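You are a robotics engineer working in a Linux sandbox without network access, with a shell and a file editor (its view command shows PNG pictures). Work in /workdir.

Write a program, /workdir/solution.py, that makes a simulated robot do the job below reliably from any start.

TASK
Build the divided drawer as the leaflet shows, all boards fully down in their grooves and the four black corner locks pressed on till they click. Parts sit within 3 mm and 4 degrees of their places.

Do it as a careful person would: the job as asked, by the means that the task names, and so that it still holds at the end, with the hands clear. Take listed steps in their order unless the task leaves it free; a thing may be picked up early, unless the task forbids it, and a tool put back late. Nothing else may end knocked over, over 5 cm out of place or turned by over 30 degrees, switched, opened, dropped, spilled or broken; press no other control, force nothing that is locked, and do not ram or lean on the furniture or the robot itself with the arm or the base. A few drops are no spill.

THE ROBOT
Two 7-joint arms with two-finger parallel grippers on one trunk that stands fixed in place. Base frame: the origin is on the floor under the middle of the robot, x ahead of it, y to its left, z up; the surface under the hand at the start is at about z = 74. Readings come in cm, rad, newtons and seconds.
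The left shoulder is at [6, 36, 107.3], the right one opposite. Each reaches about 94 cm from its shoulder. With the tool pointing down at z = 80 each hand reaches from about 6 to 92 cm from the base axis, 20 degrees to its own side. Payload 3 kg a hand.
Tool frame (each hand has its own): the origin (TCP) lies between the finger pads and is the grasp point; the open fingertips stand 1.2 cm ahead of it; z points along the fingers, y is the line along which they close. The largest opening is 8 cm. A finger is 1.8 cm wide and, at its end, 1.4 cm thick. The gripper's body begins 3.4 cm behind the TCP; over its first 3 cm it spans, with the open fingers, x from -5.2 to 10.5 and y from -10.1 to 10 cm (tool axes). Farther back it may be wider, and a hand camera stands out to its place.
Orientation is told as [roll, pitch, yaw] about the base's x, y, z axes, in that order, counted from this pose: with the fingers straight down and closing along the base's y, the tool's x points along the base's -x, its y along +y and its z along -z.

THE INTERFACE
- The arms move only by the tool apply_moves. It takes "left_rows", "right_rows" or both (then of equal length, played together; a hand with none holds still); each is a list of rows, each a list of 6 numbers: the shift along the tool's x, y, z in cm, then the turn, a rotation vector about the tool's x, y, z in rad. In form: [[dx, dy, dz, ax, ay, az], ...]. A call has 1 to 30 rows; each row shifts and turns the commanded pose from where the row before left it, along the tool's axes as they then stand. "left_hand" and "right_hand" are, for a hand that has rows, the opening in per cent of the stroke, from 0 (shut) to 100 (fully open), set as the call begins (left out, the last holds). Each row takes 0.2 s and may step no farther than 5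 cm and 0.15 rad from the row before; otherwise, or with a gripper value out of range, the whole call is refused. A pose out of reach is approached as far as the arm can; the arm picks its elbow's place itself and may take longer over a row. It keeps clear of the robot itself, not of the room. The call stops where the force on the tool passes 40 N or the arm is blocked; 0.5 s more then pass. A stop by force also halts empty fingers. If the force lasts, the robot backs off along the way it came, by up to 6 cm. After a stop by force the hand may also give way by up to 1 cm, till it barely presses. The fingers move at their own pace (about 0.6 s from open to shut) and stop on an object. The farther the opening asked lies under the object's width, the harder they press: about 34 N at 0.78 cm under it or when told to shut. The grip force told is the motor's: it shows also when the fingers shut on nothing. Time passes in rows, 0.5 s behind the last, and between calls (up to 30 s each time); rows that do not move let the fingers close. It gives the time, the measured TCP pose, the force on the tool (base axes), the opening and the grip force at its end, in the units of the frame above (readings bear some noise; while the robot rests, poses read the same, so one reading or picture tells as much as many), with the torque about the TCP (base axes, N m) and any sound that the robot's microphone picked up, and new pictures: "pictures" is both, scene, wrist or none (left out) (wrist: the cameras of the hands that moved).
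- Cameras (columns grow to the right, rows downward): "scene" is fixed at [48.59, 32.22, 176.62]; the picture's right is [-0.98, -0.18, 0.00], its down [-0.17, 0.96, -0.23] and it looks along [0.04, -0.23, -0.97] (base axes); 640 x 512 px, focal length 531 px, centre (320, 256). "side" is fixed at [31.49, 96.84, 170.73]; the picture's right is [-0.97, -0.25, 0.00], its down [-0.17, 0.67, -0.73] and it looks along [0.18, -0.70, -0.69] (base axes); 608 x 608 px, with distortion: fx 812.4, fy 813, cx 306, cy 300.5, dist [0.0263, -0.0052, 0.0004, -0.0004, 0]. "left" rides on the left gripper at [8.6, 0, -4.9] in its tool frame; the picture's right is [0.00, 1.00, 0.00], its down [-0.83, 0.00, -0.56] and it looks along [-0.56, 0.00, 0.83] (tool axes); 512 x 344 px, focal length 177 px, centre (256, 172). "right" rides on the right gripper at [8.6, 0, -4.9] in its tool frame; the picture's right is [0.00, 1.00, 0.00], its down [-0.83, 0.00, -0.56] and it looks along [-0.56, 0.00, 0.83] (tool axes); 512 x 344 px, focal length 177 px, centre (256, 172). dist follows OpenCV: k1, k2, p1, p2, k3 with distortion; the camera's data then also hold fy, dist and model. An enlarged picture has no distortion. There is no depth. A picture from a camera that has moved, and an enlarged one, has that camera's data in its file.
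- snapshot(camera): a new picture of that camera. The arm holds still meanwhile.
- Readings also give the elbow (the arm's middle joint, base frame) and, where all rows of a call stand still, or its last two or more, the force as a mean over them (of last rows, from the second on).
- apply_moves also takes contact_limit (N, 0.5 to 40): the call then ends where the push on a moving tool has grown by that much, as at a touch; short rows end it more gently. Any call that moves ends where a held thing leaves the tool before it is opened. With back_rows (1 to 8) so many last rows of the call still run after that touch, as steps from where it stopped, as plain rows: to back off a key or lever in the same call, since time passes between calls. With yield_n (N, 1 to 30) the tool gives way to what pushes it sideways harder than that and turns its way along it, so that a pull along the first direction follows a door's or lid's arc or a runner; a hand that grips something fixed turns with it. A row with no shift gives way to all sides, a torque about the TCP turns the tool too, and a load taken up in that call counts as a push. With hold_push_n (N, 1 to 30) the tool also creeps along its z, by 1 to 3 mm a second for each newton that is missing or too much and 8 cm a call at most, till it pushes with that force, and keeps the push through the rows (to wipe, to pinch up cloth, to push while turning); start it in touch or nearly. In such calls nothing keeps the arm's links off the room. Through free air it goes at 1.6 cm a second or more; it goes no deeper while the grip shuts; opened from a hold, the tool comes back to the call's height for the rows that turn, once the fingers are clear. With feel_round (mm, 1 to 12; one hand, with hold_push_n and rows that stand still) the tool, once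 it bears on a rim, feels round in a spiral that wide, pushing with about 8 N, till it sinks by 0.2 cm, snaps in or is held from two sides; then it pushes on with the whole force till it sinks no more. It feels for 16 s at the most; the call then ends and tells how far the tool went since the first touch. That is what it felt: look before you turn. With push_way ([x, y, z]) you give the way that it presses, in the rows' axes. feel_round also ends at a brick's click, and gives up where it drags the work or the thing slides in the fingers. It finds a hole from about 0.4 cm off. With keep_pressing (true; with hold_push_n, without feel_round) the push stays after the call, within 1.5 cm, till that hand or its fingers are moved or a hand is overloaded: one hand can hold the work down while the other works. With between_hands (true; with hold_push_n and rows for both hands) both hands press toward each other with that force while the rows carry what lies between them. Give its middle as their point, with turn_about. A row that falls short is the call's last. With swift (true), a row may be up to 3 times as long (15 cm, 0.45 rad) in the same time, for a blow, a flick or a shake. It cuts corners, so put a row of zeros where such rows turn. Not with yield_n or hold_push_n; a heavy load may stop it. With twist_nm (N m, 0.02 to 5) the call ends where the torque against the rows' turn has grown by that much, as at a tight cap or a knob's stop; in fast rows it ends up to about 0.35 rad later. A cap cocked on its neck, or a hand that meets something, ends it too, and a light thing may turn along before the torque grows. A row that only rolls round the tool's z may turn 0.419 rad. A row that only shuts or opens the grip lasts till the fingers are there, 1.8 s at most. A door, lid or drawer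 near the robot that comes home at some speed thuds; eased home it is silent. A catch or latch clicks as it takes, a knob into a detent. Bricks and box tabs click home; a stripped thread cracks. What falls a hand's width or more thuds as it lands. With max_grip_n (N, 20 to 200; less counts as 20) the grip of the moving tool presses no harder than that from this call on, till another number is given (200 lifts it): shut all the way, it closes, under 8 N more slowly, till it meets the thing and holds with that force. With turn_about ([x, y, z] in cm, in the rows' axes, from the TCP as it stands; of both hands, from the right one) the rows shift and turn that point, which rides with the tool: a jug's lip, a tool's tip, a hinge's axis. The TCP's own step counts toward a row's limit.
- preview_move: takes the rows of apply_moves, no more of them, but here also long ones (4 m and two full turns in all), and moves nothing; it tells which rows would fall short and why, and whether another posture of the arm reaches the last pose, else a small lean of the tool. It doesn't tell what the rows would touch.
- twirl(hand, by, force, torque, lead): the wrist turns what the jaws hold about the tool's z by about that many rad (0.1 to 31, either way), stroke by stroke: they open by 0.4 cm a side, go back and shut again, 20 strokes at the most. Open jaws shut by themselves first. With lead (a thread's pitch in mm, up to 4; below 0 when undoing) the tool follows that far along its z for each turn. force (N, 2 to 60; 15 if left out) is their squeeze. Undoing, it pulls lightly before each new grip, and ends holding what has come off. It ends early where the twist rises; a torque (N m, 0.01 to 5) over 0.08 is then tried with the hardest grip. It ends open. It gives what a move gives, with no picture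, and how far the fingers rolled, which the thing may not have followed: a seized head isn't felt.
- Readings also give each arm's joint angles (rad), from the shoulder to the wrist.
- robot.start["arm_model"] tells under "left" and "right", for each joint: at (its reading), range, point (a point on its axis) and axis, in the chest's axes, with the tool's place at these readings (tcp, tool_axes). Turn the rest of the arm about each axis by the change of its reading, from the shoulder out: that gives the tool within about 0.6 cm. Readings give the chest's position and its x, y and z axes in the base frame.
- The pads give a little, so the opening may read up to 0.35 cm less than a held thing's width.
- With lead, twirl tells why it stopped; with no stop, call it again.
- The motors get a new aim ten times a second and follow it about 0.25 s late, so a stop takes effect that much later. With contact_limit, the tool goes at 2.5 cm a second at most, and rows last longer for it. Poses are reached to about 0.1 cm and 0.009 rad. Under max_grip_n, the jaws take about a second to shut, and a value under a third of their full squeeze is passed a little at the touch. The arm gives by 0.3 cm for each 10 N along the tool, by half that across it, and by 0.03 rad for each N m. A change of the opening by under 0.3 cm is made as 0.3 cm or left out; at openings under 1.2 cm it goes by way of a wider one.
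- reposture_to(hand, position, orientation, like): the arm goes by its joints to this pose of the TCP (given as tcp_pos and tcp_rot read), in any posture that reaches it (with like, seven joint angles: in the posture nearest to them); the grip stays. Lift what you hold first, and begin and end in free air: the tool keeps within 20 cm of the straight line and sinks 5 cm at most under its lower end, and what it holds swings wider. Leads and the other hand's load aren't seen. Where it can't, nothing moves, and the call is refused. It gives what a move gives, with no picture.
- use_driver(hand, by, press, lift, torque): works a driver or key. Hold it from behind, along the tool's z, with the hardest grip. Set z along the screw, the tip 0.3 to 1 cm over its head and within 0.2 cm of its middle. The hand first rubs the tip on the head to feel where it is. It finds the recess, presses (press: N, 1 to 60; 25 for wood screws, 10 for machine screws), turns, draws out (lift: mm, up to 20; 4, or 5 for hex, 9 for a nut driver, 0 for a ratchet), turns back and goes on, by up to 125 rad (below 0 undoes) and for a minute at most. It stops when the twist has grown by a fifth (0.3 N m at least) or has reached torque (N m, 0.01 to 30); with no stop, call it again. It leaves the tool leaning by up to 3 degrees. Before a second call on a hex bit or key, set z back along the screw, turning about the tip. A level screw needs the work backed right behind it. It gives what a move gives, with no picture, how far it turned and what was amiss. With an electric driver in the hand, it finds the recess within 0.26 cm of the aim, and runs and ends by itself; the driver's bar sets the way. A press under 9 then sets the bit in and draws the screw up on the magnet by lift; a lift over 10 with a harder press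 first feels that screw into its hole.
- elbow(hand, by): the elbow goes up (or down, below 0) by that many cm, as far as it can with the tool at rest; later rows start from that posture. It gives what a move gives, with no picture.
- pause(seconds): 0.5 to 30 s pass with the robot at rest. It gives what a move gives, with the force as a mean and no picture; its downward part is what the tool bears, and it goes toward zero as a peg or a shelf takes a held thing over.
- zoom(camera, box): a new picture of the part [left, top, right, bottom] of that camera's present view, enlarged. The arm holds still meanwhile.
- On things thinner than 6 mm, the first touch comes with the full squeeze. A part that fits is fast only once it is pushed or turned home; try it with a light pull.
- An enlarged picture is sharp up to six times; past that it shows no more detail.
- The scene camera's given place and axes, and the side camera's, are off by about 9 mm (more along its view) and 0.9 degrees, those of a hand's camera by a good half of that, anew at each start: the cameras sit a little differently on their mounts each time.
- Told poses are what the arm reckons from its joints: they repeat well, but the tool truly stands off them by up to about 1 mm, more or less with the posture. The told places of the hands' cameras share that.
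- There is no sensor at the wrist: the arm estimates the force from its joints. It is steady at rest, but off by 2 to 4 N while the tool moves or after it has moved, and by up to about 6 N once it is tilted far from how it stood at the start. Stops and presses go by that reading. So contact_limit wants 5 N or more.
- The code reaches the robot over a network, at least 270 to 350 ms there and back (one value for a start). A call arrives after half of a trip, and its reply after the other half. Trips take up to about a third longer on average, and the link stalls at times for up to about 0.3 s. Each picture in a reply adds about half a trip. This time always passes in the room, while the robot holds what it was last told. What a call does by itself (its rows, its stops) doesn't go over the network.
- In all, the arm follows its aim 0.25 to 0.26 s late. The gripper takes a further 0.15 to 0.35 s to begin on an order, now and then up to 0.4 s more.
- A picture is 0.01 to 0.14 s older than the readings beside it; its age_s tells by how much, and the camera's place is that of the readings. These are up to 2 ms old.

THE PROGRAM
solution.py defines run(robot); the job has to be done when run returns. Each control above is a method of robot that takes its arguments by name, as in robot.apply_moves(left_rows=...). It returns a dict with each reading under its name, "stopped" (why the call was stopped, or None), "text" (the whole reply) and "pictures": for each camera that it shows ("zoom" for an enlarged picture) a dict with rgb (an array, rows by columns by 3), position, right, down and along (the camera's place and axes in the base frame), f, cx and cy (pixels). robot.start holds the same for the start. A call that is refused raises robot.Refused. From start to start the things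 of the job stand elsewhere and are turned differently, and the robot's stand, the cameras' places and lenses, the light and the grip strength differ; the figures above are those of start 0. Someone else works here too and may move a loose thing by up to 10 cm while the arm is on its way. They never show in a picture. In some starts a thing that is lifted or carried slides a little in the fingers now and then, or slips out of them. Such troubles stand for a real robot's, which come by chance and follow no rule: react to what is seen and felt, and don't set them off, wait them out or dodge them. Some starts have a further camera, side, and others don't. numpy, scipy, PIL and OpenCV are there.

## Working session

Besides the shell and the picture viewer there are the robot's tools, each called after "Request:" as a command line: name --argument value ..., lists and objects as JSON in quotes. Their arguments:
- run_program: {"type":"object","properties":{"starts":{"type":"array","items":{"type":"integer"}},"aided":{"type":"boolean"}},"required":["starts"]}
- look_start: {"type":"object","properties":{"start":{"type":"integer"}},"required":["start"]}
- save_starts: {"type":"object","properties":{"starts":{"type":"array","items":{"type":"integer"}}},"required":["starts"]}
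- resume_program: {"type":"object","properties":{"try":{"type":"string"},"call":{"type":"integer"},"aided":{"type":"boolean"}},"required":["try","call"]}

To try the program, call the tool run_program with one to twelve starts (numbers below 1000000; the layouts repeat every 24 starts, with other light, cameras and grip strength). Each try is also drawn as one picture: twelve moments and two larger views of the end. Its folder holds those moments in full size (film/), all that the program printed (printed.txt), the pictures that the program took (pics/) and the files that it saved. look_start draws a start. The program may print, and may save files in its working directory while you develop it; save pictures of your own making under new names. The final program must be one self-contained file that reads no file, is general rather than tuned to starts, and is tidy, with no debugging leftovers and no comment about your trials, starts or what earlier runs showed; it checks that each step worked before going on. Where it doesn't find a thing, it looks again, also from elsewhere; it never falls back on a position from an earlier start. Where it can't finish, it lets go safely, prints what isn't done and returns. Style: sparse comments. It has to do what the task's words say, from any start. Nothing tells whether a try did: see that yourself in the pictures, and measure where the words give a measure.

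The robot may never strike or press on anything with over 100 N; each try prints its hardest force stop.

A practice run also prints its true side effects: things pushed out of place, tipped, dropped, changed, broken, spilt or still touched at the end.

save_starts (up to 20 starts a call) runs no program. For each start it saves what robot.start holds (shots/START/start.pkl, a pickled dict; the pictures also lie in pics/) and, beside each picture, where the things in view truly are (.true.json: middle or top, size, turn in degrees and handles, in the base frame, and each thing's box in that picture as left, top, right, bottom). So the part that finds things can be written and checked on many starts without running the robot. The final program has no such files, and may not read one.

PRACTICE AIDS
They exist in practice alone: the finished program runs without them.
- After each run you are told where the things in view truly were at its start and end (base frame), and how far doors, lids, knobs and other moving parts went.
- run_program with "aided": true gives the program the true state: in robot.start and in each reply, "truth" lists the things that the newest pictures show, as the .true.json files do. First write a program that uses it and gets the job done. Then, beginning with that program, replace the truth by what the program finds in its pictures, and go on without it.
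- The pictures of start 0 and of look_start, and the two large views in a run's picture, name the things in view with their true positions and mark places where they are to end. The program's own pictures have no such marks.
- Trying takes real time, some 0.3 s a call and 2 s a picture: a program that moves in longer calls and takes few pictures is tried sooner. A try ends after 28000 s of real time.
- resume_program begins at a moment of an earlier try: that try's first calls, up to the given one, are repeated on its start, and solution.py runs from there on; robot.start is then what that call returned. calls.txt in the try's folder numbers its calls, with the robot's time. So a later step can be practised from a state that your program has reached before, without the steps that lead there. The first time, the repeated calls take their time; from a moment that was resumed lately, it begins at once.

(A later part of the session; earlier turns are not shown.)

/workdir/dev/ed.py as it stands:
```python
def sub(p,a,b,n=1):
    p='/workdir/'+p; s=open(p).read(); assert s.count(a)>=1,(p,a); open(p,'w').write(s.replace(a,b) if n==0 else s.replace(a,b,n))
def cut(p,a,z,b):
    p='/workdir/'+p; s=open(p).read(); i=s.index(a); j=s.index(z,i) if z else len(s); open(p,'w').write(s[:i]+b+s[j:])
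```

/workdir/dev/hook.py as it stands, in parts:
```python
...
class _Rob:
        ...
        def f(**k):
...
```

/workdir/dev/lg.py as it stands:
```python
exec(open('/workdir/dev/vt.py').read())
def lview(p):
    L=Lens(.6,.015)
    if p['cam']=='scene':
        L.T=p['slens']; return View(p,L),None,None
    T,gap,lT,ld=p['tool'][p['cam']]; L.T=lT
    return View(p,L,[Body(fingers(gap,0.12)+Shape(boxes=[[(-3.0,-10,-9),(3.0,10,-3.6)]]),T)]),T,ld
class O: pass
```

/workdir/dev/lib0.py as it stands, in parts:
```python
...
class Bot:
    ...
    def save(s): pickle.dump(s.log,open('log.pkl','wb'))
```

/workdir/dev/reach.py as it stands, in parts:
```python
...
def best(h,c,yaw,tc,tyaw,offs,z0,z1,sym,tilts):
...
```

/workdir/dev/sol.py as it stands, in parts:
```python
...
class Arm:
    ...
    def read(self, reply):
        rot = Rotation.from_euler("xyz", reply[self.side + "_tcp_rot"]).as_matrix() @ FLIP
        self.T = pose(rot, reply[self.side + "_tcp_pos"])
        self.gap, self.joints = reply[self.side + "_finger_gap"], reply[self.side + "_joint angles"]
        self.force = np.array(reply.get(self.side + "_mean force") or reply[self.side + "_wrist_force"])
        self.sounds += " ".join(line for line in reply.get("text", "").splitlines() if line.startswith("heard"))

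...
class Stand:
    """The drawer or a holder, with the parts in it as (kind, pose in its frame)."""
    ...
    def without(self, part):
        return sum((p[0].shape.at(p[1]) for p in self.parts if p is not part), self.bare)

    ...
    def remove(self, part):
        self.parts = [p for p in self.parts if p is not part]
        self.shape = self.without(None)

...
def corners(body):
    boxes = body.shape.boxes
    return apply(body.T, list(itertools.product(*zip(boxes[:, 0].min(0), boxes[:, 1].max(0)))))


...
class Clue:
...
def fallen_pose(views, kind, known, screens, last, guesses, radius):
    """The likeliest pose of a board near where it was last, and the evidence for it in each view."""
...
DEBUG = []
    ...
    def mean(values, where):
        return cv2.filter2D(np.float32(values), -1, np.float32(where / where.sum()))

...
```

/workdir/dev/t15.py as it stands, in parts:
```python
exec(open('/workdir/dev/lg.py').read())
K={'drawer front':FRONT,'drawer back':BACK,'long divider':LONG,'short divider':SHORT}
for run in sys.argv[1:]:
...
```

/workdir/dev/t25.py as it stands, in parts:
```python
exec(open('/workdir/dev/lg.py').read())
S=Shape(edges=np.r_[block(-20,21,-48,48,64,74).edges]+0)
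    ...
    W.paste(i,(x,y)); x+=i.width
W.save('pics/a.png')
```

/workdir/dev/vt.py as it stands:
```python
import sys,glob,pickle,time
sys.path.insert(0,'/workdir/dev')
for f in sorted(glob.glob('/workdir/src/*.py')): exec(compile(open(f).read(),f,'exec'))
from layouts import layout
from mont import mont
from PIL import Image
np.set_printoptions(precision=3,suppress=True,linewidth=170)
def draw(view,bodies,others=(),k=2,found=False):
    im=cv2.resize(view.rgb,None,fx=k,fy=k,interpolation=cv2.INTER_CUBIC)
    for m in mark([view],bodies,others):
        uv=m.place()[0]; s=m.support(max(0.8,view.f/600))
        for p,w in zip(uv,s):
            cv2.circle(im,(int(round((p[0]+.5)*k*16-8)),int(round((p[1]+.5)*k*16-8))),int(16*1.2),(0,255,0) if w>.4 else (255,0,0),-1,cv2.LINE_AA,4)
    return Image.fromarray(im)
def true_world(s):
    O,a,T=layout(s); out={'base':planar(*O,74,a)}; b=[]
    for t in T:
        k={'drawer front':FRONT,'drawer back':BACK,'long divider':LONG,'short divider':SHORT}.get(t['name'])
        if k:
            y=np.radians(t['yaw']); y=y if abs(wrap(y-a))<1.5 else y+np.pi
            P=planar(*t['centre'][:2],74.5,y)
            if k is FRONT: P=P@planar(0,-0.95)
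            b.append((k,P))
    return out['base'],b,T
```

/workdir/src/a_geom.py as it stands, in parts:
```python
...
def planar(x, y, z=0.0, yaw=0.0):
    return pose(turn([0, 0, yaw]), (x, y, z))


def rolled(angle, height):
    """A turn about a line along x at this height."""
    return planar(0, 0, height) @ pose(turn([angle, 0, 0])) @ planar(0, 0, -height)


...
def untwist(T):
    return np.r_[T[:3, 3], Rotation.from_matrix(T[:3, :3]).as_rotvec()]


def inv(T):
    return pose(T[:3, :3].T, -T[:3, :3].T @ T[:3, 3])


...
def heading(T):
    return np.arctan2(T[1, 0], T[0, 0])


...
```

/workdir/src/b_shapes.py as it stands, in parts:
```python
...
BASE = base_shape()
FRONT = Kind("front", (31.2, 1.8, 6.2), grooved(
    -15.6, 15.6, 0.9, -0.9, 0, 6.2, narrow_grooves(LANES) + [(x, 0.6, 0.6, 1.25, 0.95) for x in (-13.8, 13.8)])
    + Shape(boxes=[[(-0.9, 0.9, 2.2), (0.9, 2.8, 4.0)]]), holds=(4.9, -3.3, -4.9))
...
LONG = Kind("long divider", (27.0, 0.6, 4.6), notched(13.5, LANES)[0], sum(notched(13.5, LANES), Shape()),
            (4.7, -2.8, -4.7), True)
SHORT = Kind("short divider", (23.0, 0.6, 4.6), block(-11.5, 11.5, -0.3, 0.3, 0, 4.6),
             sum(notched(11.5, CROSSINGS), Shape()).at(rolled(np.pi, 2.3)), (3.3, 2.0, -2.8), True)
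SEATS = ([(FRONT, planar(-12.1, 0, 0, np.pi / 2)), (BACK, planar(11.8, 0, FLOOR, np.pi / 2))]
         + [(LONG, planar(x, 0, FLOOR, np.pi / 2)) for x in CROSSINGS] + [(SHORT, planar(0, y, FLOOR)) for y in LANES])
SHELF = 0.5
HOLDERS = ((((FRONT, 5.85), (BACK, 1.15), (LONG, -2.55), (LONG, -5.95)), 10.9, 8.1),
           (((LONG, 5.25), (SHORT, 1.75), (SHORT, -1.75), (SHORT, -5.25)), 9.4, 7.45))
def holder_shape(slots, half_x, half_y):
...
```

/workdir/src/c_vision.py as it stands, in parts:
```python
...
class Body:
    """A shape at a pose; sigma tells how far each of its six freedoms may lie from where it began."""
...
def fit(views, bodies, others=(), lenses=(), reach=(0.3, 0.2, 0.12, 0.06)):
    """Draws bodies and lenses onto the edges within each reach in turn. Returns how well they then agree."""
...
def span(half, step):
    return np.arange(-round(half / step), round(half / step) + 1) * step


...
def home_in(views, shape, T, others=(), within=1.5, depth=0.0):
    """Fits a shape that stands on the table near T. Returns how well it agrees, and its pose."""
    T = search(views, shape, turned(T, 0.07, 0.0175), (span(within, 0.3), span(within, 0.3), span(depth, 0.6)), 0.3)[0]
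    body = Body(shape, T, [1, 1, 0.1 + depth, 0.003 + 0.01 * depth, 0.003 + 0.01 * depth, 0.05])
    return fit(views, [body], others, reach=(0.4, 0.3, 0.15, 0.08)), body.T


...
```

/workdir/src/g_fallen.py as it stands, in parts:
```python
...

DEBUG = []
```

```bash
cd /workdir; cat > dev/f1.py <<'EOF'
exec(open('/workdir/dev/lg.py').read())
import re
cases=[(1,LONG,[64,67,69],2,np.pi/2*.6),(11,LONG,[67,69,71],2,0),(11,SHORT,[184,187,190],5,0),(13,FRONT,[26,28,30],0,0),(13,FRONT,[45,47,49],0,np.pi/2),(14,FRONT,[35,37,39],0,.6),(15,LONG,[75,77,79],2,np.pi/2),(6,LONG,[85,87,89],2,0),(8,SHORT,[167,170,172],5,0)]
ims=[]
for ci in eval(sys.argv[1]):
    s,kind,calls,done,dy=cases[ci]
    L=pickle.load(open(f'runs/021_start{s}/log.pkl','rb')); tr=open(f'runs/021_start{s}/trace.txt').read()
    ps=[p for p in L if p['call'] in calls]; views=[lview(p)[0] for p in ps]
    ln=[l for l in tr.splitlines() if 'SLIPPED' in l and int(l[1:].split()[0])<calls[0]][-1]
    c,fr=[np.array(x.split(),float) for x in re.findall(r'\[([-\d. ]+)\]',ln)[1:]]
    D=Stand('d',BASE,SEATS[:done]); H=[Stand("holder", holder_shape(*h), [(k, planar(0, y, SHELF)) for k, y in h[0]]) for h in HOLDERS]
    for st,T in zip([D,*H],ps[0]['stands']): st.T=T
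    tt=[t for p in ps for t in p['truth']]
    for h in H:
        for p in list(h.parts):
            P=h.T@p[1]
            if np.linalg.norm(P[:3,3]-fr)<1: h.remove(p); org=P
            elif [k for k,_ in SEATS].index(p[0])<done and (p[0] is not kind): h.remove(p)
    known=[D,*H]
    last=planar(*c,heading(org)+dy)
    t=time.time(); DEBUG.clear()
    sc,T=fallen_pose(views,kind,known,[],last,[],12)
    print(ci,s,kind.name,round(time.time()-t,1),'s',len(DEBUG))
    name={'front':'drawer front','back':'drawer back'}.get(kind.name,kind.name)
    ctr=np.mean(corners(Body(kind.whole,T)),0); best=min([x for x in tt if x['name']==name],key=lambda x:np.linalg.norm(np.array(x['centre'][:2])-c[:2]))
    print('   truth',best['centre'],best['yaw'],best['tilt'])
    for sc_,room,P,g in sorted(DEBUG,key=lambda d:-d[0])[:5]: print('  ',round(sc_,1),round(room,2),np.mean(corners(Body(kind.whole,P)),0).round(1),round(np.degrees(heading(P))),round(np.degrees(np.arccos(P[2,2]))))
    ims+=[draw(v,[Body(kind.whole,T)],known,k=1) for v in views]
W=512;im=Image.new('RGB',(W*3,344*(len(ims)//3)))
for i,x in enumerate(ims): im.paste(x,(i%3*W,i//3*344))
im.save('pics/a.png')
EOF
python3 dev/f1.py "[0,4,5]"
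```

```text
0 1 long divider 4.3 s 48
   truth [62.5, 9.5, 78.5] -62.0 83
   63.4 -0.05 [62.5  9.4 78.6] 118 88
   62.8 -0.1 [62.5  9.4 78.5] 118 82
   62.1 -0.04 [62.5  9.4 78.5] 118 84
   62.1 -0.03 [62.5  9.4 78.5] 118 85
   59.8 -0.08 [62.5  9.4 78.7] 118 90
4 13 front 4.5 s 48
   truth [38.9, 3.6, 81.3] -90.0 10
   99.2 -0.11 [39.   3.5 81.5] 90 11
   97.4 -0.02 [38.7  3.5 81.5] 90 6
   81.7 -0.21 [40.6  3.3 81.7] 90 173
   75.7 -0.26 [40.9  3.5 81.9] 90 168
   41.2 0.44 [38.2  3.5 81.7] 90 3
5 14 front 4.2 s 48
   truth [48.6, 15.2, 79.1] -180.0 18
   -260.5 -6.96 [53.9 17.1 79.5] 4 41
   -281.5 -7.26 [54.2 15.2 78.8] 4 136
   -286.4 -7.47 [54.3 16.6 78.1] 3 124
   -290.8 -6.7 [51.  21.2 78.5] 12 112
   -295.2 -7.2 [53.8 22.8 78.8] 12 74
```

View /workdir/pics/a.png

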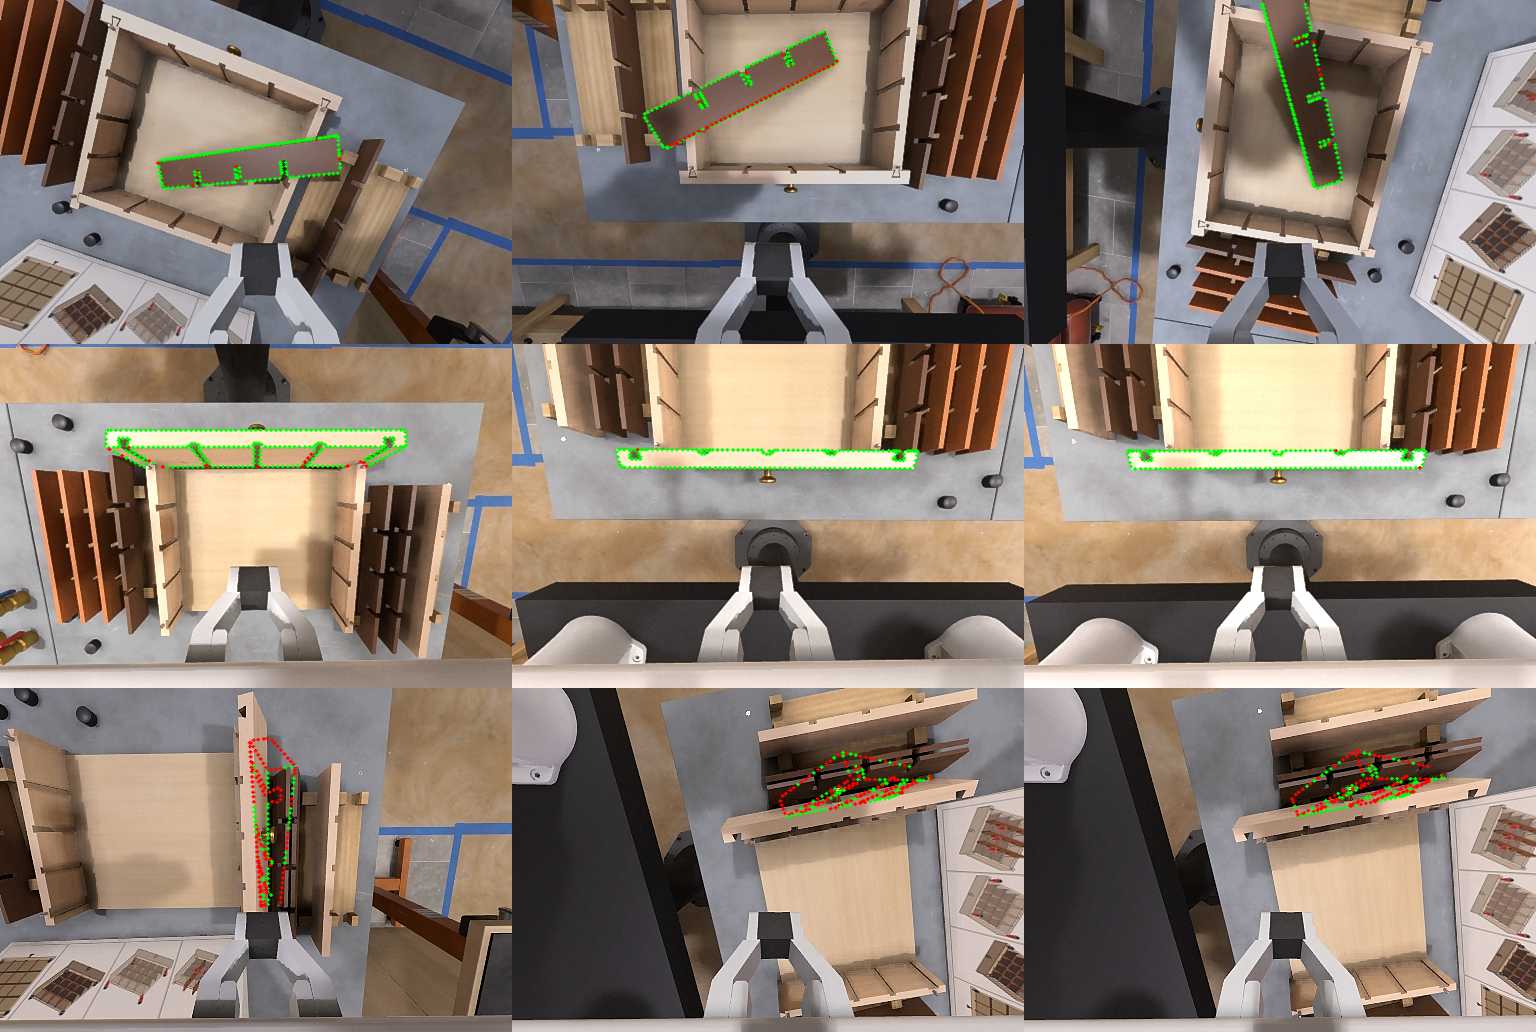

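```bash
cd /workdir; python3 - <<'EOF'
exec(open('/workdir/dev/ed.py').read())
sub('src/g_fallen.py','''DEBUG = []
''','''def knocked(views, holder, part, others):
    """The pose of a board that leans in its slot, or None if it stands upright."""
    kind, slot = part
    found = []
    for lean in span(0.3, 0.1):
        body = Body(kind.shape, holder.T @ slot @ rolled(lean, 0.7), [0.3, 0.05, 0.03, 0.03, 0.003, 0.01])
        score = fit(views, [body], others + [Body(holder.without(part), holder.T)])
        leans = abs(body.T[2, 1]) > 0.06
        found.append((score - 0.12 * leans, body.T if leans else None))
    DEBUG.append((0,0,np.eye(4),0)); print('   lean',kind.name,[round(f[0],2) for f in found])
    score, T = max(found, key=lambda f: f[0])
    return T if score > 0.3 else None


DEBUG = []
''')
sub('dev/f1.py','''    known=[D,*H]
''','''    known=[D,*H]
    for st in known:
        if np.linalg.norm(st.T[:3,3]-c)<30:
            sc,T=home_in(views,st.shape,st.T,[o for o in known if o is not st],within=0.6); print('   stand',round(sc,2),untwist(inv(st.T)@T)); st.T=T
    for h in H:
        for p in list(h.parts):
            if np.linalg.norm((h.T@p[1])[:3,3]-c)<22:
                P=knocked(views,h,p,[o for o in known if o is not h])
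                if P is not None: print('   KNOCKED',untwist(inv(h.T@p[1])@P)); h.remove(p); known.append(Body(p[0].whole,P))
''')
sub('dev/f1.py','[:5]','[:3]')
EOF
python3 dev/f1.py "[5,1,2,3,6,7,8]"; python3 -c "
from PIL import Image
i=Image.open('/workdir/pics/a.png'); o=Image.new('RGB',(1536,344*3))
o.paste(i.crop((0,0,1536,344)),(0,0))
for k in range(6): o.paste(i.crop((0,344*(k+1),512,344*(k+2))),(k%3*512,344*(1+k//3)))
o.save('/workdir/pics/a.png')"
```

```text
   stand 0.59 [-0.016 -0.096 -0.016  0.     0.001  0.006]
   stand 0.44 [-0.037  0.039  0.037 -0.002  0.     0.   ]
   lean back [np.float64(0.14), np.float64(0.14), np.float64(0.11), np.float64(0.8), np.float64(0.02), np.float64(0.11), np.float64(0.33)]
   lean long divider [np.float64(0.12), np.float64(0.03), np.float64(0.07), np.float64(0.24), np.float64(0.28), np.float64(0.23), np.float64(0.57)]
   KNOCKED [-0.008  0.214  0.029  0.314  0.     0.001]
   lean long divider [np.float64(0.69), np.float64(0.34), np.float64(0.33), np.float64(0.23), np.float64(0.11), np.float64(0.27), np.float64(0.38)]
   KNOCKED [-0.008 -0.186  0.024 -0.311  0.001  0.   ]
5 14 front 3.8 s 48
   truth [48.6, 15.2, 79.1] -180.0 18
   -297.0 -7.05 [52.2 16.7 79.7] 4 43
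   -297.1 -6.95 [55.3 14.8 79.1] 4 44
   -310.8 -7.66 [55.2 13.  78.8] 4 136
   stand 0.53 [-0.037 -0.009 -0.067  0.002  0.002 -0.001]
   stand 0.64 [ 0.005  0.005  0.048  0.002 -0.    -0.001]
   lean long divider [np.float64(0.04), np.float64(0.22), np.float64(0.12), np.float64(0.67), np.float64(0.33), np.float64(0.25), np.float64(0.17)]
1 11 long divider 0.1 s 0
   truth [45.6, 27.6, 76.8] 46.0 0
   stand 0.69 [ 0.047  0.014  0.104  0.001 -0.    -0.002]
   stand 0.44 [-0.037  0.067  0.036  0.    -0.     0.001]
   lean short divider [np.float64(0.11), np.float64(0.03), np.float64(0.07), np.float64(0.18), np.float64(0.06), np.float64(0.0), np.float64(0.02)]
   lean short divider [np.float64(-0.04), np.float64(0.08), np.float64(0.04), np.float64(0.18), np.float64(-0.01), np.float64(0.06), np.float64(0.01)]
2 11 short divider 3.4 s 48
   truth [79.1, -7.4, 76.8] 49.0 0
   41.5 -0.04 [79.  -7.5 77. ] 49 1
   30.3 -0.06 [79.  -7.5 77. ] 49 179
   24.7 -0.12 [79.3 -6.9 78.6] 47 12
   stand 0.7 [ 0.006 -0.038  0.022 -0.002  0.    -0.001]
   stand 0.75 [-0.038 -0.018 -0.019 -0.002  0.    -0.002]
   lean back [np.float64(0.36), np.float64(0.02), np.float64(0.25), np.float64(0.72), np.float64(0.05), np.float64(0.12), np.float64(0.28)]
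   lean long divider [np.float64(0.16), np.float64(0.26), np.float64(0.34), np.float64(0.78), np.float64(0.36), np.float64(0.35), np.float64(0.1)]
   lean long divider [np.float64(0.26), np.float64(0.36), np.float64(0.36), np.float64(0.78), np.float64(0.33), np.float64(0.33), np.float64(0.1)]
3 13 front 3.6 s 48
   truth [57.9, 35.1, 77.6] -180.0 0
   -6.5 -0.41 [56.2 42.4 79. ] 90 93
   -7.1 -0.52 [56.1 43.6 78.3] 90 90
   -7.6 -0.55 [56.  42.2 76.7] 90 90
   stand 0.64 [-0.001  0.02   0.006 -0.001  0.001  0.002]
   stand 0.7 [-0.028 -0.053  0.06   0.001  0.001  0.003]
   stand 0.77 [ 0.045  0.006 -0.004 -0.001 -0.001  0.   ]
   lean long divider [np.float64(0.11), np.float64(0.35), np.float64(0.35), np.float64(0.72), np.float64(0.45), np.float64(0.46), np.float64(0.24)]
6 15 long divider 3.7 s 48
   truth [57.0, 3.6, 77.1] -90.0 0
   51.4 -0.04 [57.   3.7 77.3] 90 1
   51.3 -0.03 [57.   3.7 77.3] 90 1
   35.3 -0.31 [57.3  3.7 77.3] 90 10
   stand 0.72 [-0.005 -0.033  0.008  0.002 -0.002  0.001]
   stand 0.7 [ 0.066  0.014 -0.043  0.002  0.001  0.001]
   stand 0.77 [-0.011 -0.071 -0.038  0.001 -0.     0.   ]
   lean long divider [np.float64(0.1), np.float64(0.28), np.float64(0.68), np.float64(0.7), np.float64(0.32), np.float64(0.32), np.float64(0.06)]
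7 6 long divider 4.3 s 48
   truth [42.0, -31.3, 77.1] 90.0 0
   16.0 -0.15 [ 42.3 -29.8  80.7] -91 9
   11.1 -0.39 [ 42.3 -34.1  80.6] -90 171
   -2.8 0.12 [ 42.3 -32.1  82.9] -90 6
   stand 0.51 [ 0.075  0.072 -0.04   0.    -0.001 -0.001]
   stand 0.37 [ 0.051  0.047 -0.002  0.    -0.001 -0.003]
   lean short divider [np.float64(-0.04), np.float64(0.0), np.float64(-0.06), np.float64(0.12), np.float64(-0.04), np.float64(-0.01), np.float64(-0.06)]
   lean short divider [np.float64(-0.04), np.float64(-0.04), np.float64(-0.02), np.float64(0.08), np.float64(-0.01), np.float64(-0.0), np.float64(0.02)]
8 8 short divider 3.7 s 48
   truth [77.6, -17.3, 76.8] 46.0 0
   20.9 -0.25 [ 77.7 -17.3  76.8] 46 2
   10.0 -0.25 [ 77.7 -17.3  76.8] 46 178
   8.8 -0.28 [ 77.7 -17.3  76.8] 46 177
```

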